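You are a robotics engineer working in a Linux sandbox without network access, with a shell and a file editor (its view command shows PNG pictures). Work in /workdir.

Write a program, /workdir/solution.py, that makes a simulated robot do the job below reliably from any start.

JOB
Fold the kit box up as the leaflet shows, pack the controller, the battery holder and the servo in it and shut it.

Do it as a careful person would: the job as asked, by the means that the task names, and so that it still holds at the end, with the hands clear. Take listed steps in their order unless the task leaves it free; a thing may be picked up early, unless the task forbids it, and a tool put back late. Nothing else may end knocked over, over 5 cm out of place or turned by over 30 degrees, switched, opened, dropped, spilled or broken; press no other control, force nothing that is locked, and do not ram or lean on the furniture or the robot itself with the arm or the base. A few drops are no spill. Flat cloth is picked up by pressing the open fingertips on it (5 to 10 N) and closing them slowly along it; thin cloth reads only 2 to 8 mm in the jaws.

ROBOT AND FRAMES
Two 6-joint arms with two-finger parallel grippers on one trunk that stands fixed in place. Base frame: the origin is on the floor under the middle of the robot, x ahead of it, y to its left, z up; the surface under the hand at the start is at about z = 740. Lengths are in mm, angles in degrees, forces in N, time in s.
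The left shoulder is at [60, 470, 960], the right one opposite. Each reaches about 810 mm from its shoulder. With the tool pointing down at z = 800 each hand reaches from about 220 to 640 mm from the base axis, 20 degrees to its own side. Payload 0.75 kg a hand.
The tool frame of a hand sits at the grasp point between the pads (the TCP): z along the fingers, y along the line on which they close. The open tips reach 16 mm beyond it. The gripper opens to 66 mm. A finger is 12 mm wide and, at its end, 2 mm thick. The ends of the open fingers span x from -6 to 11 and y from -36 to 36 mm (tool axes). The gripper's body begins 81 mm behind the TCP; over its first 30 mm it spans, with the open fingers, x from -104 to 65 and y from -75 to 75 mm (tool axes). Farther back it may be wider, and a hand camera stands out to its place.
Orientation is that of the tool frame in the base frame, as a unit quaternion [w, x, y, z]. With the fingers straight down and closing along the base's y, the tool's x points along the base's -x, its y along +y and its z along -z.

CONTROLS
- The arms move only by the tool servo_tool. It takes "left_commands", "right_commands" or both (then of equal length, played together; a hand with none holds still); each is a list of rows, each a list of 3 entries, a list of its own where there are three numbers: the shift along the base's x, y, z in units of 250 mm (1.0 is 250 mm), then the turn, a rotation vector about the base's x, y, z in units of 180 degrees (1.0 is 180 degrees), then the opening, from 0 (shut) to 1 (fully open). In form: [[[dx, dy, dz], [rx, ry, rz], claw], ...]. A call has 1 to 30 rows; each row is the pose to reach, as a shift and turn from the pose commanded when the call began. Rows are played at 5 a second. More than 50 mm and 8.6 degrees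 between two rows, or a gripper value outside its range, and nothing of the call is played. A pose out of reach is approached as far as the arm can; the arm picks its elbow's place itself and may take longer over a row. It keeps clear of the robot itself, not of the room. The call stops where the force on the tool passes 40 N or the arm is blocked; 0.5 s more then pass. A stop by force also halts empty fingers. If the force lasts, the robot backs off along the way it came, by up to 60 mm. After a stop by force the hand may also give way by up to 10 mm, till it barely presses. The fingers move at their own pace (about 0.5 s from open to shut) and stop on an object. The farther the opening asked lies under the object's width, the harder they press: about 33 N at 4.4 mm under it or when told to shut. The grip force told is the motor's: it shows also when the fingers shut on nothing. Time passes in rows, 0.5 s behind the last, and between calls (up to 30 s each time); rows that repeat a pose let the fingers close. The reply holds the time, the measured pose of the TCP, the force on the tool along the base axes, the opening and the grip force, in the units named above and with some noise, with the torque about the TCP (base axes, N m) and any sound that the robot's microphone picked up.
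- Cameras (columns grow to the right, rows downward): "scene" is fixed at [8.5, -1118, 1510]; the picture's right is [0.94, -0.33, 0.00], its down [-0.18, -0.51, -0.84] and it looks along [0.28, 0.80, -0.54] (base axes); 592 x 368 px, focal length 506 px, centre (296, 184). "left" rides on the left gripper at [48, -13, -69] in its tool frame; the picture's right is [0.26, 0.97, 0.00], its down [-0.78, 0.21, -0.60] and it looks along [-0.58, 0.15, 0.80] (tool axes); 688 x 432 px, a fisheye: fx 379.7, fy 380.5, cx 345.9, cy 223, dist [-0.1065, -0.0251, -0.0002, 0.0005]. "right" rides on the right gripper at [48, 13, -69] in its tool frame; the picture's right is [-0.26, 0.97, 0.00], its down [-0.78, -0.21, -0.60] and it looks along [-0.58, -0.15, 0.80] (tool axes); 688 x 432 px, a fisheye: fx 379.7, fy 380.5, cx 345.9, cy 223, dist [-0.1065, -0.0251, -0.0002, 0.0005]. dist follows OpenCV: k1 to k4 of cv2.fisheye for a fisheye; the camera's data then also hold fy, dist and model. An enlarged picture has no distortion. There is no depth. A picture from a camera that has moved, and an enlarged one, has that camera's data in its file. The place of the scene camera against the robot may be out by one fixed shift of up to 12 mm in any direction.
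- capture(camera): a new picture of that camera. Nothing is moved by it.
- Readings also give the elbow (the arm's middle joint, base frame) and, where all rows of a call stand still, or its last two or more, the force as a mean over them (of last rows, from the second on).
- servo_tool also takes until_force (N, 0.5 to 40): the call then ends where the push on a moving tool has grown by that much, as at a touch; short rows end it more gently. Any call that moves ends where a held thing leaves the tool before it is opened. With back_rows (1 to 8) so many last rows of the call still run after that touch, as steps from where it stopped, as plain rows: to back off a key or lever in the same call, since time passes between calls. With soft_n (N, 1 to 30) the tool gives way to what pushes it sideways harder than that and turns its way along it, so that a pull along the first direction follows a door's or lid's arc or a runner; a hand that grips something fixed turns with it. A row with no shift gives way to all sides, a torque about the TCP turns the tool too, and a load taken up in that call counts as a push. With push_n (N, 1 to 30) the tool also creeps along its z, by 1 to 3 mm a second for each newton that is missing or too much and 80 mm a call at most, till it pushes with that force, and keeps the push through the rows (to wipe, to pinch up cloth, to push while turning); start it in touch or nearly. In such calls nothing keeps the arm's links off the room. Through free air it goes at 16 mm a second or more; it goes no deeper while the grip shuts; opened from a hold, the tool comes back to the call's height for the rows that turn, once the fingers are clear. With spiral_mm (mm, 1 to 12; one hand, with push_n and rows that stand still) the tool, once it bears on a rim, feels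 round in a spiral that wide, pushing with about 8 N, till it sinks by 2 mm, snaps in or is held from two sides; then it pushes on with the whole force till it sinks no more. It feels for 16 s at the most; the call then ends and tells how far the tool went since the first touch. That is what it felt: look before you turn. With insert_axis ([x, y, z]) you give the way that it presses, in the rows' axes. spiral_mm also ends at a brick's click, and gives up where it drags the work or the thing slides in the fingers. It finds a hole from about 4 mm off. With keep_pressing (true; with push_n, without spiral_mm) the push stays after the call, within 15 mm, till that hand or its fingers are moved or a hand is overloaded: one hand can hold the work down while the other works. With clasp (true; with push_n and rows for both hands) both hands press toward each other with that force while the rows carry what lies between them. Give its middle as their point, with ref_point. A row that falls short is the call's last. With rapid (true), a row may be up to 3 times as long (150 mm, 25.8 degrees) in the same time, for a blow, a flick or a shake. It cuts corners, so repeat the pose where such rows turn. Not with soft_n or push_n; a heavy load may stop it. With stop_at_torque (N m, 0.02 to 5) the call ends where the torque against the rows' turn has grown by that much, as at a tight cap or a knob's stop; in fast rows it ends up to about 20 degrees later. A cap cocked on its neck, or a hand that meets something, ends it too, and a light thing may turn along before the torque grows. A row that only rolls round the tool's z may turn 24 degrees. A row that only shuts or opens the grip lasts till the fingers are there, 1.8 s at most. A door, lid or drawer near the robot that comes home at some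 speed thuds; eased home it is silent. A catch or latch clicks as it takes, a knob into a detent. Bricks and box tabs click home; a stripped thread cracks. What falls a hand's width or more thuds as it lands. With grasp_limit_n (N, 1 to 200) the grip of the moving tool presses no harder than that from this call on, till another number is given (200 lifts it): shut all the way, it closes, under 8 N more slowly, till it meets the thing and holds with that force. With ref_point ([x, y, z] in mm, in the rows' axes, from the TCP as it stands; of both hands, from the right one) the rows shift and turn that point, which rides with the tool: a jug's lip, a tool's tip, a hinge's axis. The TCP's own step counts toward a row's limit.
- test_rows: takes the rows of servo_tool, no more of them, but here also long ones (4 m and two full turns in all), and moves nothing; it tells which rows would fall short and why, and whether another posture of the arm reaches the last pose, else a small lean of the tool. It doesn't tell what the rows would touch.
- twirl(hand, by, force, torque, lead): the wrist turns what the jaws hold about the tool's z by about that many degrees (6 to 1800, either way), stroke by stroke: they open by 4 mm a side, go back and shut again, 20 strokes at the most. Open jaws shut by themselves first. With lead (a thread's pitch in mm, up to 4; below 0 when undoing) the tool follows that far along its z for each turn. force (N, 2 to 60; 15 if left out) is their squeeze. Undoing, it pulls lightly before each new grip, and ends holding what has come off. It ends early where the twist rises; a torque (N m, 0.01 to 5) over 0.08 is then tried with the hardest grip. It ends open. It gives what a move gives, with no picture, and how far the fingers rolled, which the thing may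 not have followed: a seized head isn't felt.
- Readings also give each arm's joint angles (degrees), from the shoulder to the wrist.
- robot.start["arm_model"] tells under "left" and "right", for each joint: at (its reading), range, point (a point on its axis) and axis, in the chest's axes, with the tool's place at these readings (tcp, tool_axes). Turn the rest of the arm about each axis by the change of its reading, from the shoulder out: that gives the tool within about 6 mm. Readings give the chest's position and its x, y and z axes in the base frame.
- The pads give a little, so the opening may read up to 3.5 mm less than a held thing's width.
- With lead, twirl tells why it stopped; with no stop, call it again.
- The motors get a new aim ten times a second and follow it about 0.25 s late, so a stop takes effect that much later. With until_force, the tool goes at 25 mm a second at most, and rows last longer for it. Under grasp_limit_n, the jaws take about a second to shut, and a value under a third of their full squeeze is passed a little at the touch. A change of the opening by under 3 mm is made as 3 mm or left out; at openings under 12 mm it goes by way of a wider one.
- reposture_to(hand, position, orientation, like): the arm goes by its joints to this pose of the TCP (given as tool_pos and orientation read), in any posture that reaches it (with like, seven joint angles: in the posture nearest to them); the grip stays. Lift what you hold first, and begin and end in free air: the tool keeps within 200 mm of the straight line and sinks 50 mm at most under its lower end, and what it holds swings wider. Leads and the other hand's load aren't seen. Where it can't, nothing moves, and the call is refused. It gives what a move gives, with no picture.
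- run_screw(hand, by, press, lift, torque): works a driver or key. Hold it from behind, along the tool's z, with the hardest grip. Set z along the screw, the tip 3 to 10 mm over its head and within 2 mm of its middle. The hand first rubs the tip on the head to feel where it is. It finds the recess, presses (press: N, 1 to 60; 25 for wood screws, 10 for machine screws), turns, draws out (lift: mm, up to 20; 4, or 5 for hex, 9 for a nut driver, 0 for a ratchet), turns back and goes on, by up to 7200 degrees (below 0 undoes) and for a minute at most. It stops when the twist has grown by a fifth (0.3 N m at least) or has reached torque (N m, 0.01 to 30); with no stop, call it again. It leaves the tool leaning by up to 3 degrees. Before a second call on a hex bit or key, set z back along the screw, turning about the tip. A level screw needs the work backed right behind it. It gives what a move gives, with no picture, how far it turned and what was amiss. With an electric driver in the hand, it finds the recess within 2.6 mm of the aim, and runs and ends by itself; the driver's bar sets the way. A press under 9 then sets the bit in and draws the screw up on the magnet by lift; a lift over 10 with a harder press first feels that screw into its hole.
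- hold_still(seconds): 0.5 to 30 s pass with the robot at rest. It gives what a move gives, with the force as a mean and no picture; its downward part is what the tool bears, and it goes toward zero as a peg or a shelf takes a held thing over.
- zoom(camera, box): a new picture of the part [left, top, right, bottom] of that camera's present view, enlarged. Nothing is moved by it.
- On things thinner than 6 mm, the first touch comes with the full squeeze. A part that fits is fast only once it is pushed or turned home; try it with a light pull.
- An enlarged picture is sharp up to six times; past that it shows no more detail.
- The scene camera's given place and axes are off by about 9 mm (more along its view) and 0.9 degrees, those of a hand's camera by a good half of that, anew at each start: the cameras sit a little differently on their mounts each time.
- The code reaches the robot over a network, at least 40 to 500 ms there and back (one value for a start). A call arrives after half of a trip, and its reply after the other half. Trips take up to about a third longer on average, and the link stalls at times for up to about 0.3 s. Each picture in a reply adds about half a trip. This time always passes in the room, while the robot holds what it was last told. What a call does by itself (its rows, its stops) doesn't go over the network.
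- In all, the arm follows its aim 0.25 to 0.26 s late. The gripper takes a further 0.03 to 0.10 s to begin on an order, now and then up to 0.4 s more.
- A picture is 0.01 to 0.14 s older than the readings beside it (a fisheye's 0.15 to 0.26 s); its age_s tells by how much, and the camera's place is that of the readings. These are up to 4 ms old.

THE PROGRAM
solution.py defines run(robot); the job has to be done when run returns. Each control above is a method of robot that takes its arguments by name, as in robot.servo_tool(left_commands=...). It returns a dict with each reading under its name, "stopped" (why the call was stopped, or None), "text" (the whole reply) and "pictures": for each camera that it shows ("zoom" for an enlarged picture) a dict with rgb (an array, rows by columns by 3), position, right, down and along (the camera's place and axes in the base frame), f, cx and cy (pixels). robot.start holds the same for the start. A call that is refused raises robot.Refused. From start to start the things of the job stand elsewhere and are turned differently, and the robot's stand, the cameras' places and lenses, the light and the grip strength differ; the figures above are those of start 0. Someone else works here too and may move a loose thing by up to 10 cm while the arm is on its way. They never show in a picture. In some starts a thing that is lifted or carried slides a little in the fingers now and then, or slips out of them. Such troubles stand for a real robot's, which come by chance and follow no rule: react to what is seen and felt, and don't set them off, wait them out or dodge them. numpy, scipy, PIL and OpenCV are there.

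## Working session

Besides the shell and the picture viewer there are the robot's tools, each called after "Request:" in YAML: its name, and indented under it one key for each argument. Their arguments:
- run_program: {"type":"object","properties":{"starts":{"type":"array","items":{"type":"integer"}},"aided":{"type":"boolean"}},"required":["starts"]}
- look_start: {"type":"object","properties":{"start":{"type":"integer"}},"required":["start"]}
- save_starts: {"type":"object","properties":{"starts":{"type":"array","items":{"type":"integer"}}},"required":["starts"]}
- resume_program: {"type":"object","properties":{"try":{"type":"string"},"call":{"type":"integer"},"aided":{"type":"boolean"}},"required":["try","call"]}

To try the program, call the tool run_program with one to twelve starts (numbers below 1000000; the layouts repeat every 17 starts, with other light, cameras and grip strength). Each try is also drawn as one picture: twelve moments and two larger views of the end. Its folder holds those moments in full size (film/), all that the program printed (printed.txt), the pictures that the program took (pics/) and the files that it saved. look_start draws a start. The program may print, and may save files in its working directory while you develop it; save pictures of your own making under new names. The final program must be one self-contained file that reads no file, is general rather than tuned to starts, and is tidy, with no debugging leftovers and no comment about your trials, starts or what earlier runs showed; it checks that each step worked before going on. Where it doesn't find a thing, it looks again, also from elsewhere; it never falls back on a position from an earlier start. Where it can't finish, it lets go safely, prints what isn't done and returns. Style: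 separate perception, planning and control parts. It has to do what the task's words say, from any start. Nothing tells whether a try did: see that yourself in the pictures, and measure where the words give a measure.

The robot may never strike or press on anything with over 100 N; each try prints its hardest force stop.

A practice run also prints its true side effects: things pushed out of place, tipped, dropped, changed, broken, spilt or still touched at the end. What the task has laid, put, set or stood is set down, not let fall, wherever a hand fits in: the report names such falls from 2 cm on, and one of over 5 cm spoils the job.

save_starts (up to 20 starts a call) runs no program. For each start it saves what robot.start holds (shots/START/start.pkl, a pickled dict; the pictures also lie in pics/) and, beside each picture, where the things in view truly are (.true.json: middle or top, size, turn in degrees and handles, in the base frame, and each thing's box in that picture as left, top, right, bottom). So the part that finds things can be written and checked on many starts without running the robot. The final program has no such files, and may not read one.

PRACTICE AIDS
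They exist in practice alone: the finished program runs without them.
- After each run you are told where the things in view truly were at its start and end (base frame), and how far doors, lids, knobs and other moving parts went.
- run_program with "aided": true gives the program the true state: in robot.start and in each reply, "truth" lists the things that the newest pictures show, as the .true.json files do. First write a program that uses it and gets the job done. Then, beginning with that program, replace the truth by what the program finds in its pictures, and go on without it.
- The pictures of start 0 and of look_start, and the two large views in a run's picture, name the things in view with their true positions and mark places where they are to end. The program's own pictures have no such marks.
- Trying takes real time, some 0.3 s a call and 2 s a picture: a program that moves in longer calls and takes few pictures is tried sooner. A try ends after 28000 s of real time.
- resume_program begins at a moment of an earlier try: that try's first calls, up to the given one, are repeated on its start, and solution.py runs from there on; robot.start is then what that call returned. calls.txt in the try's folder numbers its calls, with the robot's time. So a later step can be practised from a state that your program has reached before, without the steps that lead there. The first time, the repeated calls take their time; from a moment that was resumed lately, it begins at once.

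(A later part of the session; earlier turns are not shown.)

```bash
cd /workdir && cat src/d_planning.py
```

```text
# ----------------------------------------------------------------------------------------
# Planning: paths of the hands, in the box frame unless said otherwise
# ----------------------------------------------------------------------------------------

ALONG_U, ALONG_V = np.eye(3)[:2]
NO_PUSH = np.zeros(3)


def attitude(yaw, lean_u=0.0, lean_v=0.0):
    """A hand that points down and leans towards +u and +v. At yaw 0 it closes along v and its
    camera looks towards +u."""
    pitch, roll, _ = np.array([lean_u, lean_v, 0.0]) @ about_z(yaw)
    return about_z(yaw) @ about_x(-roll) @ about_y(pitch) @ DOWN


def tip(point, R, opening, speed=BRISK, finger=None, push=NO_PUSH):
    """A waypoint with the fingertips' lowest corner at the height of a point and their middle over
    it; with finger, a direction, only the fingertip on that side counts."""
    sides = [-1, 1] if finger is None else [np.sign(R[:, 1] @ finger)]
    middle = R @ [0, np.mean(sides) * opening / 2, 0]
    lowest = min(R[2] @ [x, s * (opening / 2 + y), 0] for s in sides for x in (-4.8, 5.0) for y in (0, 2.35))
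    return Waypoint(Pose(np.subtract(point, [middle[0], middle[1], lowest]), R), opening, speed, np.asarray(push, float))


def placed(frame, path):
    """A path given in a frame, in that frame's parent."""
    return [point._replace(pose=frame @ point.pose, push=frame.R @ point.push) for point in path]


def lifted(point, by, speed=BRISK):
    return Waypoint(point.pose.shifted(by * UP), point.opening, speed)


def dwell(point, seconds):
    return [point] * round(seconds * ROWS_PER_SECOND)


def transit(arm, target, height):
    """In the base frame: up to a height over the table, across and down to the target. The hand
    turns as it would by its joints, which keeps them within their ranges."""
    start, end = (pose.shifted(UP * max(0, TABLE_Z + height - pose.p[2])) for pose in (arm.goal, target.pose))
    first, last = arm.calibration.joints(start), arm.calibration.joints(end)
    count = 1 + int(np.abs(last - first).max() / 35)
    across = [Pose(start.p + part * (end.p - start.p), arm.calibration.hand(first + part * (last - first)).R)
              for part in np.arange(1, count + 1) / count]
    path = [Waypoint(start, arm.opening, FAST)] * int(start.p[2] > arm.goal.p[2])
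    return path + [Waypoint(pose, target.opening, FAST) for pose in across + [target.pose] * int(end.p[2] > target.pose.p[2])]


def rim_points(angles):
    frames = panel_frames(angles)
    return np.vstack([frames[name].apply(RIMS.points[RIMS.panel == k][::2]) for k, name in enumerate(HINGES)])


def carry(grip, start, end, angles, room):
    """In the base frame: the path of a hand that holds the box by a grip from one place to another,
    swerving where the leaflet is in the way."""
    rims = rim_points(angles)
    places = np.linspace(start, end, 2 + int(max(abs(end[2] - start[2]) / 7, np.linalg.norm(end - start) / 40)))
    for place in places[1:-1]:
        place[0] -= np.clip(14 - room.clearance(on_table(place).apply(rims)).min(), 0, 35)
    return [placed(on_table(place), [grip])[0] for place in places]


def strain(arm, path, other, room):
    """How ill a path in the base frame suits an arm: by its reach, its wrist's ranges, and nearness to
    the platform, to the leaflet and to the other hand, which stands at a waypoint."""
    q = np.unwrap([arm.calibration.joints(point.pose) for point in path], period=360, axis=0)
    hull = np.vstack([point.pose.apply(hand_hull(round(point.opening))) for point in path])
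    reach = max(np.linalg.norm(point.pose.apply(-WRIST_TO_TIP) - shoulder(arm.side)) for point in path)
    platform = np.maximum(hull[:, 0] - PLATFORM_EDGE, hull[:, 2] - PLATFORM_TOP).min()
    hands = cKDTree(other.pose.apply(hand_hull(round(other.opening)))).query(hull, distance_upper_bound=45)[0].min()
    excess = [(reach - 490) / 22, (30 - q[:, 4].min()) / 6, (q[:, 4].max() - 108) / 4, (np.abs(q[:, 5]).max() - 150) / 3,
              (28 - platform) / 5, (5 - room.clearance(hull).min()) / 5, (45 - hands) / 10]
    return (np.maximum(0, excess) ** 2).sum() + abs(q[0, 5] - arm.q[5]) / 200


def station(wish, angles, room, fingers=()):
    """The place for the box that is most like the wished one, yet keeps it and the given points
    for fingers off the leaflet. The near back corner must keep away from the robot."""
    points = np.vstack([rim_points(angles), *fingers])
    corner = [-HALF_WIDTH, -HALF_DEPTH, 0]

    def cost(place):
        box = on_table(place)
        overlap = max(0, 5 - room.clearance(box.apply(points)).min())
        nearer = (on_table(wish).apply(corner) - box.apply(corner))[0]
        return (overlap / 2) ** 2 + (nearer / 8) ** 2 + ((place[2] - wish[2]) / 5) ** 2

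    return min((np.add(wish, [shift, -HALF_WIDTH * sin(turned), turned]) for shift in np.arange(-80.0, 1, 4) for turned in range(-8, 15, 2)), key=cost)


def leaning(yaws, leans_u=(0,), leans_v=(0,), slack_u=20):
    """Choices (yaw, lean_u, lean_v) with a cost that grows away from the first of each lean."""
    return [((yaw, u, v), ((u - leans_u[0]) / slack_u) ** 2 + ((v - leans_v[0]) / 20) ** 2)
            for yaw in yaws for u in leans_u for v in leans_v]


def press(point, R, force=9.0):
    """Shut fingers come down on a point and stay pressing."""
    down = tip(point, R, 0, SLOW, push=-force * UP)
    return [lifted(down, 10, FAST), lifted(down, 1, SLOW), down]


HOLD_ENDS = {"left": press((0, 115, CARD), attitude(75, -8, 20)), "right": press((0, -115, CARD), attitude(-75, 0, -10))}
HOLD_FLOOR = {"left": press((0, 70, CARD), attitude(75, -8, 25), 11), "right": press((0, -35, CARD), attitude(-80, 0, -30), 12)}
SLIT_V, SLIT_U, EAR_WIDTH = -99.0, 94.7, 44.5


def slit_pinch(s, yaw, roll, lean, force=4.5):
    """One fingertip slides over the back wall into the slit beside the back ear while the other
    closes in on the ear's outer edge."""
    down = tip((s * 89, SLIT_V, 0), attitude(yaw, s * roll, lean), 62, SLOW, -s * ALONG_U, -force * UP)
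    return [lifted(down, 10), lifted(down, 2, SLOW), down] + [
        down._replace(opening=opening, push=down.push * (1 + (62 - opening) / 36))
        for opening in (58.5, 55, 51.5, 51.5, 48, 48, 48, 44.5, 44.5, 44.5, 44.5, 41, 41, 41)]


def pinched_side(s, yaw, lean, angle, push=0.0, opening=41):
    """The hand that pinches the back ear, with the side at an angle."""
    return tip((s * SLIT_U, SLIT_V, angle / 22), attitude(yaw, -s * angle, lean), max(opening, EAR_WIDTH), 1.5 * BRISK,
               -s * ALONG_U, -push * UP)._replace(opening=opening)


def start_side(s, yaw, lean):
    """Tips the pinched side up so that it keeps an angle. The finger leaves the slit upright, or it would jam."""
    loose = pinched_side(s, yaw, lean, 0, opening=58)
    return [pinched_side(s, yaw, lean, angle, push=2) for angle in (0, 24, 38, 51, 20)] + [loose, lifted(loose, 40)]


def fold_over(s, R):
    """The outer finger goes down past the edge of a side that has been started, and pushes it far over,
    so that it springs back to upright; then the finger comes back with it."""
    crease, outward = np.array([s * HALF_WIDTH, -50, 2]), s * ALONG_U

    def at(angle, force):
        return tip(crease + 43 * (cos(angle) * outward + sin(angle) * UP), R, FULL_OPENING, BRISK, outward,
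                   force * (cos(angle) * UP - sin(angle) * outward))

    beside = [tip(crease + (WALL + 6) * outward + height * UP, R, FULL_OPENING, finger=outward) for height in (55, 3)]
    there = [at(angle, np.interp(angle, [120, 155], [2, 6.5 + 1.5 * s])) for angle in np.linspace(12, 156 + 3 * s, 10)]
    back = [at(angle, 0) for angle in np.linspace(130, 76, 4)]
    return beside + there, back + [lifted(back[-1], 25)]


def swing_ear(s, end, top, yaw, lean_u, lean_v):
    """The fingers straddle the ear at one end (1 front, -1 back) of an upright side, turn with it to an angle
    and go back. They push low down and sink all the way, which keeps the side upright."""
    def at(angle, height):
        along = np.array([-s * sin(angle), end * cos(angle), 0])
        turned = np.interp(angle, [-50, 95], [-20, 95])
        R = attitude(yaw + s * end * turned, lean_u, lean_v)
        return tip([s * HALF_WIDTH, end * EAR_CREASE, height] + 47 * along, R, 46, 1.5 * BRISK,
                   [s * cos(turned), end * sin(turned), 0])

    there = [at(angle, np.interp(angle, [30, top], [19, 12])) for angle in np.linspace(-50, top, 11)]
    back = [at(angle, np.interp(angle, [95, top], [8, 12])) for angle in np.linspace(top, 95, 4)]
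    clear = back[-1]._replace(pose=back[-1].pose.shifted([0, 16 * end, 0]))
    return [lifted(there[0], 45)] + there, back[1:] + [clear, lifted(clear, 62, FAST)._replace(opening=FULL_OPENING)]


def tip_tray(side_angle, top, R):
    """A hand takes the near side and tips the tray up about the back crease and part of the way back."""
    grip = tip((-HALF_WIDTH - 34 * cos(side_angle), 55, 34), about_y(side_angle - 90) @ R, 30, SLOW)
    crease = PANELS["back"].crease
    arc = [Waypoint(Pose(crease + about_x(angle) @ (grip.pose.p - crease), grip.pose.R), 0, BRISK,
                    about_x(angle + 15) @ UP * angle / 16)
           for angle in (0, *np.linspace(0, top, 6), top, top, *np.linspace(top, 12, 5))]
    loose = arc[-1]._replace(opening=30)
    return [lifted(grip, 35), grip] + dwell(arc[0], 0.6) + arc + dwell(loose, 0.6) + [lifted(loose, 40)]


def roll_point(front, rolled, radius):
    """A point on the inner wall's outside, with the front wall at one angle and the rest rolled over it by another."""
    top = min(0.67 * rolled, 90)
    frames = panel_frames({**dict.fromkeys(HINGES, 0), "front": front, "top": top, "inner": rolled - top})
    return frames["inner"].apply([0, INNER_CREASE + radius, 0])


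def raise_front():
    """The outer finger goes under the inner wall's end, stands the front wall up and comes back."""
    def at(front, rolled, radius):
        return tip(roll_point(front, rolled, radius), attitude(0, 0, 35), FULL_OPENING, BRISK, ALONG_V)

    beside = at(2, 0, 64)
    under = [lifted(beside, 60), beside, at(3, 0, 38)]
    there = [at(front, 4 + front / 8, np.interp(front, [4, 55], [38, 32])) for front in np.linspace(12, 86, 7)]
    return under, there + there[-2:-5:-1]


def roll_in(front, rolled):
    """The inner finger takes the inner wall round and down while the outer one comes up behind the front wall.
    It strokes away from the two creases, so that the first folds fully and forces the ears down."""
    def at(front, rolled, radius, clear=0.0):
        point = roll_point(front, rolled, radius)
        lean = np.interp(front + rolled, [90, 150, 200, 260], [35, 18, 14, 0])
        behind = HALF_DEPTH + max(np.interp(rolled, [100, 130], [26, 1]), (WALL + 10) * cos(front + 3))
        opening = np.interp(rolled, [20, 90], [45, FULL_OPENING]) if rolled < 100 else (behind - point[1]) / cos(lean)
        push = np.interp(rolled, [15, 40, 100, 170], [0, 6, 6, 0]) * about_x(min(front + rolled, 180)) @ UP
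        return tip(point + clear * ALONG_V, attitude(0, -10, lean), min(opening, FULL_OPENING), SLOW, -ALONG_V, push)

    slack = (WALL - 22) * max(0.0, sin(79 - front - rolled))
    start = at(front, rolled, 22, slack + 14)._replace(push=NO_PUSH)
    rise = [at(front + part * (86 - front), rolled + part * 14, 22, slack * (1 - part))._replace(speed=BRISK)
            for part in np.linspace(0, 1, 5)]
    stroke = zip(np.linspace(min(rolled + 28, 145), 145, 11), np.linspace(24, 44, 11).clip(max=36))
    return [lifted(start, 30), start] + rise + [at(87, angle, radius) for angle, radius in stroke]


WALL_V, WALL_THICKNESS = 83.0, 8.4


def round_wall(inner, height, lean=0, outer=HALF_DEPTH + 1.5):
    return tip((0, inner, height), attitude(0, -10, lean), outer - inner, SLOW, -ALONG_V)


def on_wall(v, height, lean=0):
    return tip((0, v, height), attitude(0, -10, lean), 0, SLOW)


def bite_wall(height):
    return [round_wall(62, height + 2), round_wall(66, height), round_wall(74, height)] + dwell(on_wall(80, height - 1), 0.6)


def rock_wall():
    """The jaws open, sink to the rolled wall's foot, shut again and rock, which works the inner wall's tabs
    over the floor to their slots."""
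    return (dwell(round_wall(55, 13, outer=100), 0.8) + [round_wall(58, 11, -3), round_wall(64, 11, -5), round_wall(72, 11, -5)]
            + dwell(on_wall(80, 12, -5), 0.8) + [point for lean in (0, 5, 8) for point in dwell(on_wall(81, 13, lean), 0.6)]
            + [on_wall(WALL_V, 12)])


def seat_wall():
    """With a light grip on the double wall: down, so that its tabs go into the slots; then up and away,
    wide open in case it springs apart."""
    down = on_wall(WALL_V, 7)._replace(speed=CREEP, push=-7 * UP)
    return dwell(on_wall(WALL_V, 12), 0.6) + dwell(down, 0.8) + [on_wall(WALL_V, 9)] + let_go(on_wall(WALL_V, 10), FULL_OPENING, 80)


def square_wall(R):
    """Shut fingers, set across the double wall's top, press it level."""
    down = tip((0, WALL_V - 2, WALL + CARD), R, 0, SLOW, push=-11 * UP)
    return [lifted(down, 22), lifted(down, 2, SLOW)] + dwell(down, 0.8)


def close_on(grip, height):
    """The fingers come down round a thing, settle and shut."""
    return [lifted(grip, height, FAST)] + dwell(grip, 0.6) + dwell(grip._replace(opening=0), 0.6)


def hold_front(R):
    return close_on(tip((0, WALL_V, 25), R, 48), 42)


def hold_ear(s, R):
    return close_on(tip((s * 48, EAR_CREASE - 3, 35), R, 36), 35)


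def hold_side(s, v, angle, R):
    return close_on(tip((s * (HALF_WIDTH + 30 * cos(angle)), v, 30), R, 36), 38)


def grip_anew(grip):
    return dwell(grip._replace(opening=13), 0.4) + dwell(grip, 0.6)


def let_go(grip, opening, height=45):
    loose = grip._replace(opening=opening, push=NO_PUSH)
    return dwell(loose, 0.4) + [lifted(loose, height)]


PACKING = {"battery holder": (-33, 27), "servo": (44, 27), "controller": (0, -41)}
PARKING_Y = 262.0
GRIP_CHOICES = [((yaw, pitch, roll), (pitch / 20) ** 2 + (roll / 5) ** 2)
                for yaw in (0, 180) for pitch in (0, 12, -12, 24, -24, 35, -35) for roll in (0, 5, -5, 10, -10)]


def part_grip(part, yaw, pitch, roll):
    """In a part's frame: the open hand round it."""
    return tip((0, 0, 6 - 0.4 * abs(roll)), attitude(yaw, pitch, roll), min(part.width + 20, FULL_OPENING), BRISK)


def parking_spot(hand, place, others, room):
    """A bare spot, clear of the other parts, for a part that a hand takes from a place. The left hand
    puts it beside the box's ways; the right hand puts it where both reach it."""
    spots = room.bare_spots(48)[:, :2]
    left, right = (np.linalg.norm(spots - shoulder(side)[:2], axis=1) for side in SIDES.values())
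    fit, cost = spots[:, 0] > PLATFORM_EDGE + 110, np.maximum(left, right)
    if hand == "left":
        fit &= (spots[:, 1] > PARKING_Y) & (left < 570)
        cost = np.linalg.norm(spots - place[:2], axis=1) + 3 * np.maximum(0, np.abs(left - 400) - 100)
    for other in others:
        fit &= np.linalg.norm(spots - other[:2], axis=1) > 98
    if not fit.any():
        raise Failed("there is no bare spot on the table")
    return spots[fit][cost[fit].argmin()]


def view_towards(point, yaw, height):
    """The open hand, with its fingertips at a height and its camera aimed at a point."""
    back = 0.72 * (height + 85 - point[2]) - 48
    return tip([point[0] - back * cos(yaw), point[1] - back * sin(yaw), height], attitude(yaw), FULL_OPENING, FAST)


def view_of(grip):
    """From where the camera shows all that is to be gripped."""
    return Waypoint(grip.pose @ Pose([15, 0, -75]), FULL_OPENING, FAST)


def on_tab(tab, R, angle, roll, opening, speed=BRISK, clear=0.0):
    """On the flat lid: the outer finger bears on the edge of a tab, 21 mm up from its tip."""
    panel, axis = PANELS[tab], fold_axis(tab)
    edge = panel.crease - 18 * abs(panel.outward[0]) * ALONG_V + turn(angle * axis) @ panel.outward * WING
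    point = edge + turn(roll * axis) @ (-21 * UP - (2 + opening / 2) * panel.outward) + clear * panel.outward
    return Waypoint(Pose(point, turn(roll * axis) @ R), opening, speed)


def catch_tab(tab, angle, R):
    """With the lid off the table: the outer finger slants under the tab's edge, and the jaws shut while it
    follows the edge upwards. A tab that stands up already is just pinched."""
    at = partial(on_tab, tab, R)
    if angle > 35:
        roll = max(angle - 85, -22)
        around = at(angle, roll, 40, clear=18)
        return [lifted(around, 50), around] + dwell(at(roll + 85, roll, 0, SLOW), 0.6)
    beside = at(0, -28, 60, clear=20)
    return [lifted(beside, 90), beside, at(0, -28, 42, SLOW, -3), at(0, -28, 38, SLOW, -3), at(15, -26, 24, CREEP, -3),
            at(33, -24, 14, SLOW, -2)] + dwell(at(63, -22, 0, SLOW), 0.4)


def roll_tab(tab, top, R):
    """The pinched tab is taken over to an angle; then back, and let go."""
    def pinched(angle):
        return on_tab(tab, R, angle, angle - 85, 0, 1.5 * BRISK)

    loose = pinched(0.6 * top)._replace(opening=40)
    return ([pinched(angle) for angle in np.linspace(85, top, 4)],
            [pinched(0.8 * top), pinched(0.6 * top), loose, loose, lifted(loose, 60)._replace(opening=FULL_OPENING)])


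def crease_wing(wing, R):
    """With the lid on the table and a wing pinched and rolled over: the jaws open and the outer fingertip
    presses the wing flat. Then the hand lets it come up."""
    panel, axis = PANELS[wing], fold_axis(wing)

    def at(angle, radius, roll, opening, force, speed=BRISK):
        point = panel.crease - 18 * ALONG_V + turn(angle * axis) @ (radius * panel.outward - CARD / 2 * UP)
        return tip(point, turn(roll * axis) @ R, opening, speed, panel.outward, -force * UP)

    back = [at(150, 27, -8, 55, 1), at(120, 27, -8, 55, 0), at(75, 27, -8, FULL_OPENING, 0)]
    return ([at(132, 22, 35, 20, 2, SLOW), at(136, 23, 10, 35, 5), at(150, 26, -8, 50, 8), at(174, 28, -8, 50, 10.5, SLOW)],
            back + [lifted(back[-1], 55)])


def tilted(grip, angle):
    """The hand that holds the front wall, with the tray tilted about its front edge."""
    pivot = PANELS["floor"].crease
    return grip._replace(pose=Pose(pivot + about_x(-angle) @ (grip.pose.p - pivot), about_x(-angle) @ grip.pose.R))


def behind_lid(back, lid, opening, floor=0.0, clear=0.0, speed=2 * BRISK, push=NO_PUSH):
    """The rear fingertip on the outside of the lid, near the flap, with the hinges at these angles."""
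    frame = panel_frames({**dict.fromkeys(HINGES, 0), "floor": floor, "back": back, "lid": lid})["lid"]
    return tip(frame.apply([0, -LID_CREASE - 135, -clear]), attitude(0, -8, -35), opening, speed, -ALONG_V, push)


def before_flap(v, height, speed=SLOW, force=0.0):
    """Shut fingers that slant in over the front wall, out of the lid's way."""
    return tip((0, v, height), attitude(0, 0, 42), 0, speed, push=-force * UP)


STEADY_TRAY = [before_flap(72, 63), before_flap(72, 50), before_flap(72, 48, force=5)]
MAKE_WAY = [before_flap(76, 62), before_flap(102, 80, BRISK)]
PUSH_FLAP = [before_flap(84, 80), before_flap(69, 75)]
GUIDE_FLAP = [before_flap(71, 60, 25)]
LEAVE_FLAP = [before_flap(100, 75), before_flap(135, 120, FAST)._replace(opening=FULL_OPENING)]
```

```bash
cd /workdir && sed -n 1,330p src/e_job.py
```

```text
# ----------------------------------------------------------------------------------------
# Job: looking, moving and holding, as all steps need them
# ----------------------------------------------------------------------------------------

BASE = on_table((0, 0, 0))
REST = {"left": tip((400, 115, 75), attitude(71, -8, 25), FULL_OPENING),
        "right": tip((370, -310, 130), attitude(70, 0, -10), FULL_OPENING)}
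ASIDE = {**REST, "left": tip((330, 280, 150), attitude(-45), FULL_OPENING)}
FULL_SQUEEZE = 200


def apart(place, other):
    """How far two places differ, in mm; a degree counts as 2.5 mm."""
    return np.abs(np.subtract(place[:3], other[:3]) * [1, 1, 2.5]).max()


class Bench:
    """The robot at its table, with what it knows of the things there."""

    def __init__(self, robot):
        self.robot = robot
        self.calibrations = {name: Calibration(name, robot.start) for name in SIDES}
        self.motion = Motion(robot, self.calibrations)
        self.arms = self.motion.arms
        self.tracker, self.room, self.parts = Tracker(self.calibrations), Room(), {}
        self.front_grip = None
        for name in SIDES:
            self.calibrations[name].seat_camera(Picture(name, robot.start["pictures"][name]))

    def picture(self, camera):
        picture = Picture(camera, self.robot.capture(camera=camera)["pictures"][camera])
        if camera in SIDES and not self.calibrations[camera].seated and self.arms[camera].width > FULL_OPENING - 1:
            self.calibrations[camera].seat_camera(picture)
        return picture

    def look(self, hand):
        return self.tracker.update(self.picture(hand))

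    def confirm(self, hand):
        """A last look before touching: the box must still be where the hand's way was planned for."""
        expected = self.tracker.place
        self.look(hand)
        if apart(expected, self.tracker.place) > 20:
            raise Failed("the box has moved")

    def measure(self, hinge, hand):
        """A hinge's angle, from where the hand is or else from other sides."""
        frames = panel_frames(self.tracker.angles)
        middle = frames[hinge].apply(PANELS[hinge].outline.mean(0))
        choices = [((yaw,), -2 * abs(about_z(yaw)[:, 0] @ frames[hinge].R[:, 2])) for yaw in range(0, 360, 45)]
        self.look(hand)
        while self.tracker.doubt(hinge) > 4:
            if len(choices) < 5:
                raise Failed(f"the {hinge} does not show")
            best = self.choose(hand, lambda yaw: [view_towards(middle, yaw, middle[2] + 95)], choices)
            choices = [choice for choice in choices if choice[0] != best]
            self.go(100, **{hand: view_towards(middle, *best, middle[2] + 95)})
            self.look(hand)
        return self.tracker.angles[hinge]

    def jostled(self):
        self.tracker.moved(self.tracker.place, 4)

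    def do(self, frame=None, squeeze=FULL_SQUEEZE, **paths):
        """Follow paths that are given in the box frame or in another."""
        self.motion.play({name: placed(frame or self.tracker.box, path) for name, path in paths.items()}, grasp_limit_n=squeeze)

    def go(self, height=70, frame=None, **targets):
        """Through free air, at a height or above it, to waypoints."""
        targets = {name: placed(frame or self.tracker.box, [target])[0] for name, target in targets.items()}
        paths = {name: transit(self.arms[name], target, height) for name, target in targets.items() if not self.is_at(name, target, 1)}
        if paths:
            self.motion.play(paths, free=True)

    def is_at(self, hand, point, tolerance):
        arm = self.arms[hand]
        return np.abs(np.r_[arm.goal.twist_to(point.pose), arm.opening - point.opening, arm.push - point.push]).max() < tolerance

    def rest(self, hand, places=REST):
        """The hand's resting place in the box frame."""
        return placed(self.tracker.box.inverse() @ BASE, [places[hand]])[0]

    def strain(self, hand, path, frame=None, other=None):
        """The path's strain while the other hand stays or goes to a waypoint in the box frame."""
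        idle = self.arms[OTHER[hand]]
        other = placed(self.tracker.box, [other])[0] if other else Waypoint(idle.goal, idle.opening, FAST)
        return strain(self.arms[hand], placed(frame or self.tracker.box, path), other, self.room)

    def choose(self, hand, plan, choices, frame=None, other=None):
        """The choice whose path, plan(*choice), suits the hand best."""
        return min(choices, key=lambda choice: choice[1] + self.strain(hand, plan(*choice[0]), frame, other))[0]

    def best_attitude(self, hand, plan, choices, frame=None, other=None):
        return attitude(*self.choose(hand, lambda *lean: plan(attitude(*lean)), choices, frame, other))

    def hold_down(self, hand, hold, height=70, **targets):
        """One hand presses on the box, unless it does so already, while the other goes to a waypoint."""
        if self.is_at(hand, placed(self.tracker.box, hold)[-1], 7):
            self.go(height, **targets)
        else:
            self.go(height, **{hand: hold[0]}, **targets)
            self.do(**{hand: hold})

    def hold_front(self):
        """The left hand takes the double front wall, unless it has it already."""
        if self.front_grip is None:
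            path = hold_front(self.best_attitude("left", hold_front, leaning((0,), (-10, 0, -20))))
            self.go(left=path[0]._replace(opening=FULL_OPENING))
            self.confirm("left")
            self.front_grip = self.grip("left", path, WALL_THICKNESS)
        return self.front_grip

    def grip(self, hand, path, width, frame=None, squeeze=FULL_SQUEEZE):
        """Follow a path that shuts on a thing of a width; gives the grip at the height where it took hold."""
        arm = self.arms[hand]
        self.do(frame, squeeze, **{hand: path})
        if not max(1, width - 4.5) < arm.width < width + 4.5:
            raise Failed(f"the {hand} hand has shut on {arm.width:.0f} mm, not on {width:.0f} mm")
        return lifted(path[-1], arm.pose.p[2] - arm.goal.p[2])

    def release_front(self):
        if self.front_grip is not None:
            grip, self.front_grip = self.front_grip, None
            self.do(left=let_go(grip, 30, 42))

    def carry_box(self, hand, grip, place):
        """Slide the box, held by a grip, to a place."""
        if apart(place, self.tracker.place) > 6:
            self.motion.play({hand: carry(grip, self.tracker.place, place, self.tracker.angles, self.room)})
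            self.tracker.moved(place, 6)

    def back_off(self):
        """Both hands loosen their hold and draw back from the box. Fingers that are shut on nothing stay shut."""
        self.front_grip = None
        for step in (15, 15, 40):
            low = {name: Waypoint(arm.pose, min(arm.width + 20, FULL_OPENING) * (arm.width > 1), BRISK)
                   for name, arm in self.arms.items() if arm.pose.p[2] < TABLE_Z + 100 or arm.width < FULL_OPENING - 10}
            if low:
                with suppress(Failed):
                    self.motion.play({name: dwell(loose, 0.4) + [loose._replace(pose=loose.pose @ Pose(-step * UP))]
                                      for name, loose in low.items()}, grasp_limit_n=FULL_SQUEEZE)
        self.tracker.moved(self.tracker.place, 12)
        self.tracker.folded("floor", 0, 0.5)


# ----------------------------------------------------------------------------------------
# Job: the steps. Each starts from what is seen and raises Failed unless it has worked.
# ----------------------------------------------------------------------------------------

FOLDING_PLACE, PACKING_PLACE, SHUTTING_PLACE = (400, -55, -4), (400, 85, -4), (380, -30, -8)
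TAB_PLACES = {"far wing": (392, -48, -14), "near wing": (400, -48, -2), "flap": (400, -48, -2)}
SEARCH_POINTS = ((360, 300), (510, 280), (370, 130), (520, 120), (350, -10), (500, -10), (620, 220), (430, 420))
LEAST_EAR = {1: 78, -1: 84}
PART_SQUEEZE = 20
ATTEMPTS = 5


def require(condition, complaint):
    if not condition:
        raise Failed(complaint)


class Job(Bench):
    def steps(self):
        return [("find the box", self.survey),
                *[(f"get the {name} out of the way", partial(self.clear_away, name)) for name in PARTS],
                ("raise one side", partial(self.raise_sides, 1)),
                ("raise the other side", partial(self.raise_sides, 2)),
                *[(f"fold in the {ear_name(s, end)}", partial(self.fold_ear, s, end)) for end in (-1, 1) for s in (-1, 1)],
                ("roll in the front wall", self.fold_front),
                ("see that the back ears are still in", self.check_back_ears),
                *[(f"fold up the {tab}", partial(self.fold_tab, tab)) for tab in TAB_PLACES],
                *[(f"pack the {name}", partial(self.pack, name)) for name in PACKING],
                ("shut the lid", self.shut_lid)]

    def attempt(self, title, step):
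        for _ in range(ATTEMPTS):
            try:
                step()
                return True
            except Failed as trouble:
                print(f"Could not {title}: {trouble}.")
                self.back_off()
                with suppress(Failed):
                    self.look_round()
        return False

    def look_round(self):
        """Both hands look where the box is and how far its panels stand up."""
        views = {"left": view_towards((400, -20, 0), -75, 170), "right": view_towards((400, -160, 0), 75, 170)}
        height = 230 if self.lid_turn() > 35 else 150
        self.go(height, BASE, **views)
        for hand in SIDES:
            self.look(hand)
        for hinge in HINGES:
            if self.tracker.doubt(hinge) > 6 and hinge != "top":
                with suppress(Failed):
                    self.measure(hinge, "left" if PANELS[hinge].crease[1] > 0 or self.lid_turn() > 35 else "right")
                self.go(height, BASE, **views)

    def survey(self):
        """Finds the flat box and, from several views of it, calibrates the arms and maps the table."""
        scene = self.picture("scene")
        self.tracker.moved(locate_box(scene, scene.told, self.tracker.angles, FOLDING_PLACE, np.arange(-180, 180, 6)), 30)
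        y = self.tracker.place[1]
        left, pictures = max(y + 170, 20), []
        for views in ((((300, left - 20, 150), (-45, 0, 0)), ((300, y - 160, 150), (45, 0, 0))),
                      (((420, left + 30, 120), (-115, 5, 20)), ((440, y - 180, 120), (120, 10, -15))),
                      (((360, left, 110), (-90, 0, 10)), ((360, y - 130, 110), (80, 0, -5)))):
            self.go(0, BASE, **{hand: tip(point, attitude(*lean), FULL_OPENING) for hand, (point, lean) in zip(SIDES, views)})
            for picture in map(self.picture, SIDES):
                if self.calibrations[picture.camera].seated and self.tracker.update(picture):
                    pictures.append(picture)
        require(all(sum(picture.camera == hand for picture in pictures) > 1 for hand in SIDES), "it does not show")
        self.room.add_blank(self.tracker.box)
        for picture in pictures:
            self.scan(picture)

    # The parts

    def scan(self, picture):
        """Note the bare table and the parts in a picture; gives the parts that it shows."""
        camera = self.calibrations[picture.camera].camera_of(picture)
        self.room.add(picture, camera)
        seen = {name: find_part(picture, camera, part) for name, part in PARTS.items()}
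        seen = {name: place for name, place in seen.items() if place is not None}
        self.parts.update(seen)
        return seen

    def search(self, wanted):
        """The left hand looks over the table until wanted() holds."""
        for turned, (x, y) in product((0, -70), SEARCH_POINTS):
            if wanted():
                return
            yaw = heading(*([x, y] - shoulder(SIDES["left"])[:2])) + turned
            self.go(100, BASE, left=view_towards((x, y, 0), yaw, 170), right=REST["right"])
            self.scan(self.picture("left"))
        require(wanted(), "it is nowhere to be seen")

    def view_part(self, hand, name, place, grip):
        """The part's place as seen from close by, with its yaw counted as in the place expected."""
        self.go(75, on_table(place), **{hand: view_of(grip)})
        self.parts.pop(name, None)
        require(name in self.scan(self.picture(hand)), "it is not where it was")
        seen = self.parts[name]
        return np.r_[seen[:2], place[2] + wrap(seen[2] - place[2], 180)]

    def plan_grip(self, hand, name):
        """Cost and lean of a hand's best grip on a part."""
        there, aside = on_table(self.parts[name]), self.rest(OTHER[hand], ASIDE)
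        return min((own + self.strain(hand, [part_grip(PARTS[name], *lean)], there, aside), lean) for lean, own in GRIP_CHOICES)

    def move_part(self, hand, name, targets, height, tolerance):
        """A hand carries a part, with the fingertips at a height, to the one of targets() that
        suits it best, sets it down and sees that it lies there."""
        part = PARTS[name]
        self.go(100, BASE, **{OTHER[hand]: ASIDE[OTHER[hand]]})
        for _ in range(ATTEMPTS):
            expected, grip = self.parts[name], part_grip(part, *self.plan_grip(hand, name)[1])
            place = self.view_part(hand, name, expected, grip)
            if apart(place, expected) < 25:
                break
        target = min(targets(), key=lambda spot: self.strain(hand, [grip], on_table(spot)))
        held = self.grip(hand, close_on(grip, 50), part.width, on_table(place), PART_SQUEEZE)
        del self.parts[name]
        try:
            self.set_down(hand, part, held, target, height)
        except Failed:
            if self.arms[hand].width > part.width - 4:
                self.set_down(hand, part, held, place, height)
            raise
        require(apart(self.view_part(hand, name, target, grip), target) < tolerance, "it lies askew")

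    def set_down(self, hand, part, held, place, height):
        self.go(height, on_table(place), **{hand: lifted(held, 10)})
        require(self.arms[hand].width > part.width - 8, "it has slipped out of the fingers")
        down = dwell(held._replace(speed=SLOW, push=-2 * UP), 0.8)
        self.do(on_table(place), PART_SQUEEZE, **{hand: down + let_go(held, part.width + 10, 25)})

    def clear_away(self, name):
        """Moves a part that lies where the box is to be folded. If it is too far for the left hand, the right one passes it on."""
        def targets(hand):
            place, others = self.parts[name], [self.parts[other] for other in PARTS if other != name]
            return [(*parking_spot(hand, place, others, self.room), place[2] + turned) for turned in range(-135, 136, 45)]

        self.search(lambda: len(self.parts) == len(PARTS) and self.room.has_shown(SEARCH_POINTS[:2]))
        if self.plan_grip("left", name)[0] > self.plan_grip("right", name)[0] + 12:
            self.move_part("right", name, partial(targets, "right"), 44, 25)
        if self.parts[name][1] < PARKING_Y - 20:
            self.move_part("left", name, partial(targets, "left"), 44, 25)

    def pack(self, name):
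        def targets():
            spot = self.tracker.box.apply([*PACKING[name], 0])
            return [(*spot[:2], self.tracker.place[2] + turned, CARD) for turned in (0, 180)]

        place = station(PACKING_PLACE, self.tracker.angles, self.room)
        if apart(place, self.tracker.place) > 30:
            self.carry_box("left", lifted(self.hold_front(), 2), place)
        self.release_front()
        self.go(75, left=view_towards((0, 20, 0), -45, 110), right=self.rest("right"))
        self.jostled()
        require(self.look("left"), "the box does not show")
        self.search(lambda: name in self.parts)
        self.move_part("left", name, targets, 72, 12)

    # The tray

    def raise_sides(self, count):
        """Raises the side that is easier to get at, until so many stand."""
        angles = self.tracker.angles
        lying = [s for s in ACROSS if angles[side_name(s)] < 78]
        if len(lying) > 2 - count:
            s = min(lying, key=lambda s: self.plan_pinch(s)[0] - 1000 * (angles[side_name(s)] > 9))
            if angles[side_name(s)] <= 9:
                self.start_side(s)
            self.return_to_station()
            self.fold_side(s)

    def folding_place(self):
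        flat = self.tracker.angles["far side"] < 60
        fingers = [(152, -50, 3)] if flat else [(134, v, 19) for v in (-115, 115)]
        return station(FOLDING_PLACE, self.tracker.angles, self.room, fingers)

    def plan_pinch(self, s):
        """Cost, yaw and lean of the right hand for pinching a back ear here and tipping it up at the folding place."""
        there, rest = on_table(self.folding_place()), self.rest("left")
        return min((own + self.strain("right", slit_pinch(s, yaw, roll, lean)[2:3], other=rest)
```

```bash
cd /workdir && sed -n 330,640p src/e_job.py
```

```text
        return min((own + self.strain("right", slit_pinch(s, yaw, roll, lean)[2:3], other=rest)
                    + self.strain("right", start_side(s, yaw, lean), there, rest), yaw, lean)
                   for (yaw, roll, lean), own in leaning((90, -90), (1.3,), (0, -10, -20)))

    def fetch_by_ear(self, s):
        """The right hand pinches a flat back ear from edge to edge and slides the box to the folding place.
        A fingertip that sticks before the slit was pressed too hard, one that skates over it too lightly."""
        _, yaw, lean = self.plan_pinch(s)
        right, force = self.arms["right"], 4.0 - 0.5 * s
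        for roll in (1.5, 0.3, 2.7, -0.9):
            pinch = slit_pinch(s, yaw, roll, lean, force)
            self.go(right=lifted(pinch[0], 30), left=self.rest("left"))
            self.confirm("right")
            with suppress(Stopped):
                self.do(right=pinch)
                if abs(right.width - EAR_WIDTH) < 0.6:
                    break
            force *= 0.6 if right.width > EAR_WIDTH else 1.2
            self.do(right=let_go(pinch[2], pinch[2].opening, 10))
            self.jostled()
        else:
            raise Failed("the fingers get no hold of the ear")
        self.carry_box("right", lifted(pinched_side(s, yaw, lean, 0), 5), self.folding_place())
        require(right.width > EAR_WIDTH - 1.5, "it has slipped out of the fingers")
        return yaw, lean

    def start_side(self, s):
        path = start_side(s, *self.fetch_by_ear(s))
        self.tracker.folded(side_name(s), 14, 7)
        self.tracker.folded(ear_name(s, -1), 0, 3)
        self.do(right=path)
        self.jostled()
        require(self.measure(side_name(s), "right") > 9, "it lies flat again")

    def return_to_station(self):
        """Brings the box back to the folding place if it has got away from there."""
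        place, angles = self.folding_place(), self.tracker.angles
        if apart(place, self.tracker.place) < 32:
            return
        standing = [s for s in ACROSS if angles[side_name(s)] > 60]
        if not standing:
            s = min(ACROSS, key=lambda s: angles[side_name(s)])
            self.do(right=let_go(pinched_side(s, *self.fetch_by_ear(s), 0), 58))
            return
        ways = [(hand, hold_side(s, -45 * side, angles[side_name(s)], attitude(yaw, 0, -20 * side)))
                for (hand, side), s, yaw in product(SIDES.items(), standing, (90, -90))]
        hand, path = min(ways, key=lambda way: sum(self.strain(*way, frame, self.rest(OTHER[way[0]])) for frame in (None, on_table(place))))
        self.go(**{hand: path[0], OTHER[hand]: lifted(self.rest(OTHER[hand]), 40)})
        grip = self.grip(hand, path, CARD)
        self.carry_box(hand, lifted(grip, 2), place)
        self.do(**{hand: let_go(grip, FULL_OPENING, 70)})
        self.look(hand)

    def fold_side(self, s):
        hold = HOLD_FLOOR["left"]
        leans = leaning((90, -90), (15 * s, 10 * s, 5 * s, 0), (0, -10, -20, -30), 6)
        there, back = fold_over(s, self.best_attitude("right", lambda R: fold_over(s, R)[0], leans, other=hold[-1]))
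        self.hold_down("left", hold, right=there[0])
        self.confirm("right")
        self.tracker.folded(side_name(s), 72, 25)
        for end in (-1, 1):
            self.tracker.folded(ear_name(s, end), -22, 10)
        self.do(right=there)
        self.robot.hold_still(seconds=8)
        self.do(right=back)
        self.jostled()
        require(self.measure(side_name(s), "right") >= 78, "it leans outwards")

    def fold_ear(self, s, end):
        self.return_to_station()
        self.swing_in(s, end, HOLD_ENDS["right" if end > 0 else "left"])

    def check_back_ears(self):
        """The back wall cannot come up under an ear that has been pushed outwards."""
        for s in ACROSS:
            ear = ear_name(s, -1)
            self.tracker.folded(ear, self.tracker.angles[ear], 8)
            if self.measure(ear, "right") < LEAST_EAR[-1]:
                hold = [self.hold_front()._replace(push=-10 * UP)]
                self.do(left=hold)
                self.swing_in(s, -1, hold)

    def swing_in(self, s, end, hold):
        hand, ear = "left" if end > 0 else "right", ear_name(s, end)
        plan = partial(swing_ear, s, end, 141 if end > 0 else 147)
        leans = leaning((-90, 90), (-10 * s,), (20 * end, 30 * end))
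        there, back = plan(*self.choose(hand, lambda *lean: plan(*lean)[0], leans, other=hold[-1]))
        self.hold_down(OTHER[hand], hold, **{hand: there[0]})
        self.tracker.folded(ear, 75, 25)
        self.tracker.folded(side_name(s), self.tracker.angles[side_name(s)], 4)
        self.do(**{hand: there})
        self.robot.hold_still(seconds=6)
        self.do(**{hand: back})
        self.jostled()
        require(self.measure(ear, hand) >= LEAST_EAR[end], "it springs open")

    def fold_front(self):
        self.return_to_station()
        if self.tracker.angles["front"] < 25:
            self.start_front()
        if not self.motion.clicks:
            if self.rolled() < 30:
                self.sink_front_ears()
            self.roll_front()
        path = square_wall(self.best_attitude("left", square_wall, leaning((90, -90), (0, -10))))
        self.go(left=path[0])
        self.do(left=path)
        require(self.arms["left"].pose.p[2] > TABLE_Z + WALL - 10, "it does not stay up")
        self.do(left=path[:1])
        require(self.motion.clicks, "its tabs have not clicked home")
        self.jostled()
        for hinge in TRAY_HINGES:
            self.tracker.folded(hinge, 90, 1)

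    def start_front(self):
        """Tips the tray so that its front end stays off the table, and raises the front wall from below."""
        plan = partial(tip_tray, self.tracker.angles["near side"], 42)
        path = plan(self.best_attitude("left", plan, leaning((90, -90), (0,), (25, 15)), other=HOLD_ENDS["right"][-1]))
        self.hold_down("right", HOLD_ENDS["right"], left=path[0])
        self.tracker.folded("back", 9, 5)
        self.do(left=path, squeeze=5)
        under, up = raise_front()
        self.go(110, left=under[0])
        self.do(left=under)
        self.go(40, right=lifted(HOLD_FLOOR["right"][0], 10))
        self.do(right=HOLD_FLOOR["right"])
        self.tracker.folded("front", 35, 20)
        self.do(left=up)
        self.go(0, left=roll_in(40, 0)[0]._replace(opening=FULL_OPENING))
        self.jostled()
        require(self.measure("front", "left") >= 25, "it lies flat again")

    def rolled(self):
        """How far the inner wall has come over: 0 when flat, 180 when home."""
        return max(0, self.tracker.angles["top"] + self.tracker.angles["inner"])

    def sink_front_ears(self):
        """A side that leans outwards lifts its ear into the inner wall's way, so both ears are pushed down."""
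        for s in ACROSS:
            path = hold_ear(s, self.best_attitude("left", partial(hold_ear, s), leaning((0,), (-10, -20, -30))))
            self.hold_down("right", HOLD_FLOOR["right"], 110 if s > 0 else 70, left=path[0])
            grip = self.grip("left", path, CARD)
            down = lifted(grip, -3, CREEP)._replace(push=-9 * UP - 2 * s * ALONG_U)
            self.do(left=dwell(down, 1.0) + let_go(down, 36, 38))
            self.tracker.folded(side_name(s), 90, 2)

    def roll_front(self):
        """Rolls the inner wall over the ears and squeezes it home. The joints' friction counts as force and
        may cut a stroke short; the jaws' width tells whether more are needed."""
        def work(stroke):
            with suppress(Stopped):
                self.do(left=stroke, right=HOLD_FLOOR["right"][-1:])
                return True
            return False

        path = roll_in(self.tracker.angles["front"], self.rolled())
        self.hold_down("right", HOLD_FLOOR["right"], 110, left=path[0])
        for hinge in ("front", "top", "inner"):
            self.tracker.folded(hinge, 45, 20)
        self.do(left=path)
        if not work(bite_wall(15)):
            work(bite_wall(25))
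        for _ in range(3):
            if self.arms["left"].width > WALL_THICKNESS + 2.5:
                work(rock_wall())
        require(abs(self.arms["left"].width - WALL_THICKNESS) < 3, "the inner wall does not go in")
        self.do(right=[lifted(HOLD_FLOOR["right"][0], 28)])
        self.do(left=seat_wall(), squeeze=5)
        if not self.motion.clicks:
            for hinge, angle in (("front", 68), ("top", 60), ("inner", 80)):
                self.tracker.folded(hinge, angle, 13)
            self.jostled()
            self.go(0, left=view_towards((0, 90, 30), -30, 110))
            require(self.measure("front", "left") > 78, "it springs open again")

    # The lid

    def tilt_tray(self, wish):
        """The left hand slides the tray to a place and tips it forward, which lifts the lid off the table."""
        grip = self.hold_front()
        self.carry_box("left", lifted(grip, 2), station(wish, self.tracker.angles, self.room))
        right = Waypoint(self.tracker.box.inverse() @ self.arms["right"].goal, FULL_OPENING, FAST)
        self.do(left=[grip._replace(push=-15 * UP), tilted(grip._replace(push=-15 * UP), 17)],
                right=[lifted(right, max(0, 165 - right.pose.p[2]), FAST)])
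        self.tracker.folded("floor", 16, 2)
        self.tracker.folded("back", self.tracker.angles["back"], 3)

    def lid_frame(self, lowered=0.0):
        """The lid as it hangs, a little low to be safe, or on its way down to the table."""
        angles = self.tracker.angles
        angles["back"] -= 3
        return panel_frames({hinge: angle * (1 - lowered) for hinge, angle in angles.items()})["lid"]

    def lower_tray(self, **paths):
        self.do(left=[self.front_grip._replace(push=-10 * UP)], **paths)
        self.tracker.folded("floor", 0, 0.5)

    def fold_tab(self, tab):
        least = 68 if tab == "flap" else 87.5
        if self.tracker.angles[tab] >= least and self.tracker.doubt(tab) < 4:
            return
        self.tilt_tray(TAB_PLACES[tab])
        leans = leaning((0,), (0, 10, 20)) if tab == "flap" else leaning((90,), (0,), (0, -10, 10, 20, -20))
        catch, lid = partial(catch_tab, tab, self.tracker.angles[tab]), self.tracker.box @ self.lid_frame()
        catch = catch(self.best_attitude("right", lambda R: catch(R)[1:], leans, lid))
        self.go(165, lid, right=catch[0])
        self.confirm("right")
        self.tracker.folded(tab, 70, 28)
        self.do(right=placed(self.lid_frame(), catch))
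        for _ in range(2):
            if self.arms["right"].width > 4.5:
                self.do(right=placed(self.lid_frame(), grip_anew(catch[-1])))
        require(1 < self.arms["right"].width < 8, "the fingers have missed it")
        if tab == "flap":
            self.bend_flap(leans)
        else:
            self.crease_wing(tab, leans)
        self.tracker.folded("back", 0, 3)
        self.tracker.folded("lid", 0, 2)
        self.jostled()
        require(self.measure(tab, "right") >= least, "it leans outwards")

    def bend_flap(self, leans):
        lid = self.tracker.box @ self.lid_frame()
        there, back = roll_tab("flap", 135, self.best_attitude("right", lambda R: roll_tab("flap", 135, R)[0], leans, lid))
        self.do(lid, right=there)
        self.robot.hold_still(seconds=8)
        self.do(lid, right=back)
        self.lower_tray()

    def crease_wing(self, wing, leans):
        R = self.best_attitude("right", lambda R: roll_tab(wing, 130, R)[0], leans)
        over, (flat, back) = roll_tab(wing, 130, R)[0], crease_wing(wing, R)
        self.lower_tray(right=[placed(self.lid_frame(lowered), over)[0] for lowered in (0.3, 0.65, 1)] + over + flat + dwell(flat[-1], 1.6) + back)

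    def lid_turn(self):
        """How far the lid has come over: 0 on the table, 180 when shut."""
        return self.tracker.angles["back"] + self.tracker.angles["lid"]

    def shut_lid(self):
        home = behind_lid(89, 90, 0, speed=SLOW)
        if self.lid_turn() < 160:
            self.raise_lid()
            self.tuck_in()
        else:
            self.go(130, left=self.rest("left"), right=lifted(home, 70))
        self.lower_lid("lid", right=[home, home._replace(push=-2.5 * UP)])
        self.robot.hold_still(seconds=8)
        self.do(right=[home, lifted(home, 20, SLOW)])
        self.go(left=view_towards((0, 20, 50), -75, 110), right=self.rest("right"))
        require(not self.scan(self.picture("left")), "the parts still show")
        self.tracker.folded("back", 88, 1)
        self.tracker.folded("lid", 90, 20)
        self.jostled()
        self.measure("lid", "left")
        require(self.lid_turn() > 174, "it comes open again")

    def raise_lid(self):
        """The right hand goes behind the lid and stands it up while the left hand holds the tray."""
        def behind(out):
            angles = self.tracker.angles
            point = behind_lid(angles["back"], angles["lid"], FULL_OPENING, angles["floor"], 26)
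            return point._replace(pose=point.pose.shifted(-out * ALONG_V))

        self.hold_front()
        if self.lid_turn() < 35:
            self.tilt_tray(SHUTTING_PLACE)
        self.go(165, right=lifted(behind(45), 60 * (self.lid_turn() < 35)))
        self.confirm("right")
        self.do(right=[behind(45), behind(0)])
        way = [behind_lid(back, 0, FULL_OPENING) for back in (22, 37, 50, 62, 75, 88) if back > self.lid_turn()]
        for hinge in ("back", "lid"):
            self.tracker.folded(hinge, 45, 20)
        self.lower_tray(right=way + [behind_lid(89, 10, FULL_OPENING)])
        self.release_front()

    def tuck_in(self):
        """The right hand lowers the lid while the left one steadies the tray and then holds the flap back."""
        def lid(*angles):
            return [behind_lid(89, angle, np.interp(angle, [35, 55], [FULL_OPENING, 0]), speed=BRISK if angle < 60 else SLOW)
                    for angle in angles]

        self.go(0, left=STEADY_TRAY[0])
        self.do(left=STEADY_TRAY)
        self.lower_lid("wings", right=lid(22, 35, 45, 55))
        self.do(left=MAKE_WAY)
        self.lower_lid("wings", right=lid(63, 70))
        self.do(left=PUSH_FLAP)
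        self.lower_lid("flap", left=GUIDE_FLAP, right=lid(75, 80))
        self.do(left=LEAVE_FLAP)

    def lower_lid(self, what, **paths):
        right = self.arms["right"]
        self.do(**paths)
        require(right.pose.p[2] - right.goal.p[2] < 12, f"the {what} would not go in")


def run(robot):
    job = Job(robot)
    steps = job.steps()
    while steps and job.attempt(*steps[0]):
        del steps[0]
    job.back_off()
    print("Not done: " + "; ".join(title for title, _ in steps) if steps else "The box is folded, packed and shut.")
```

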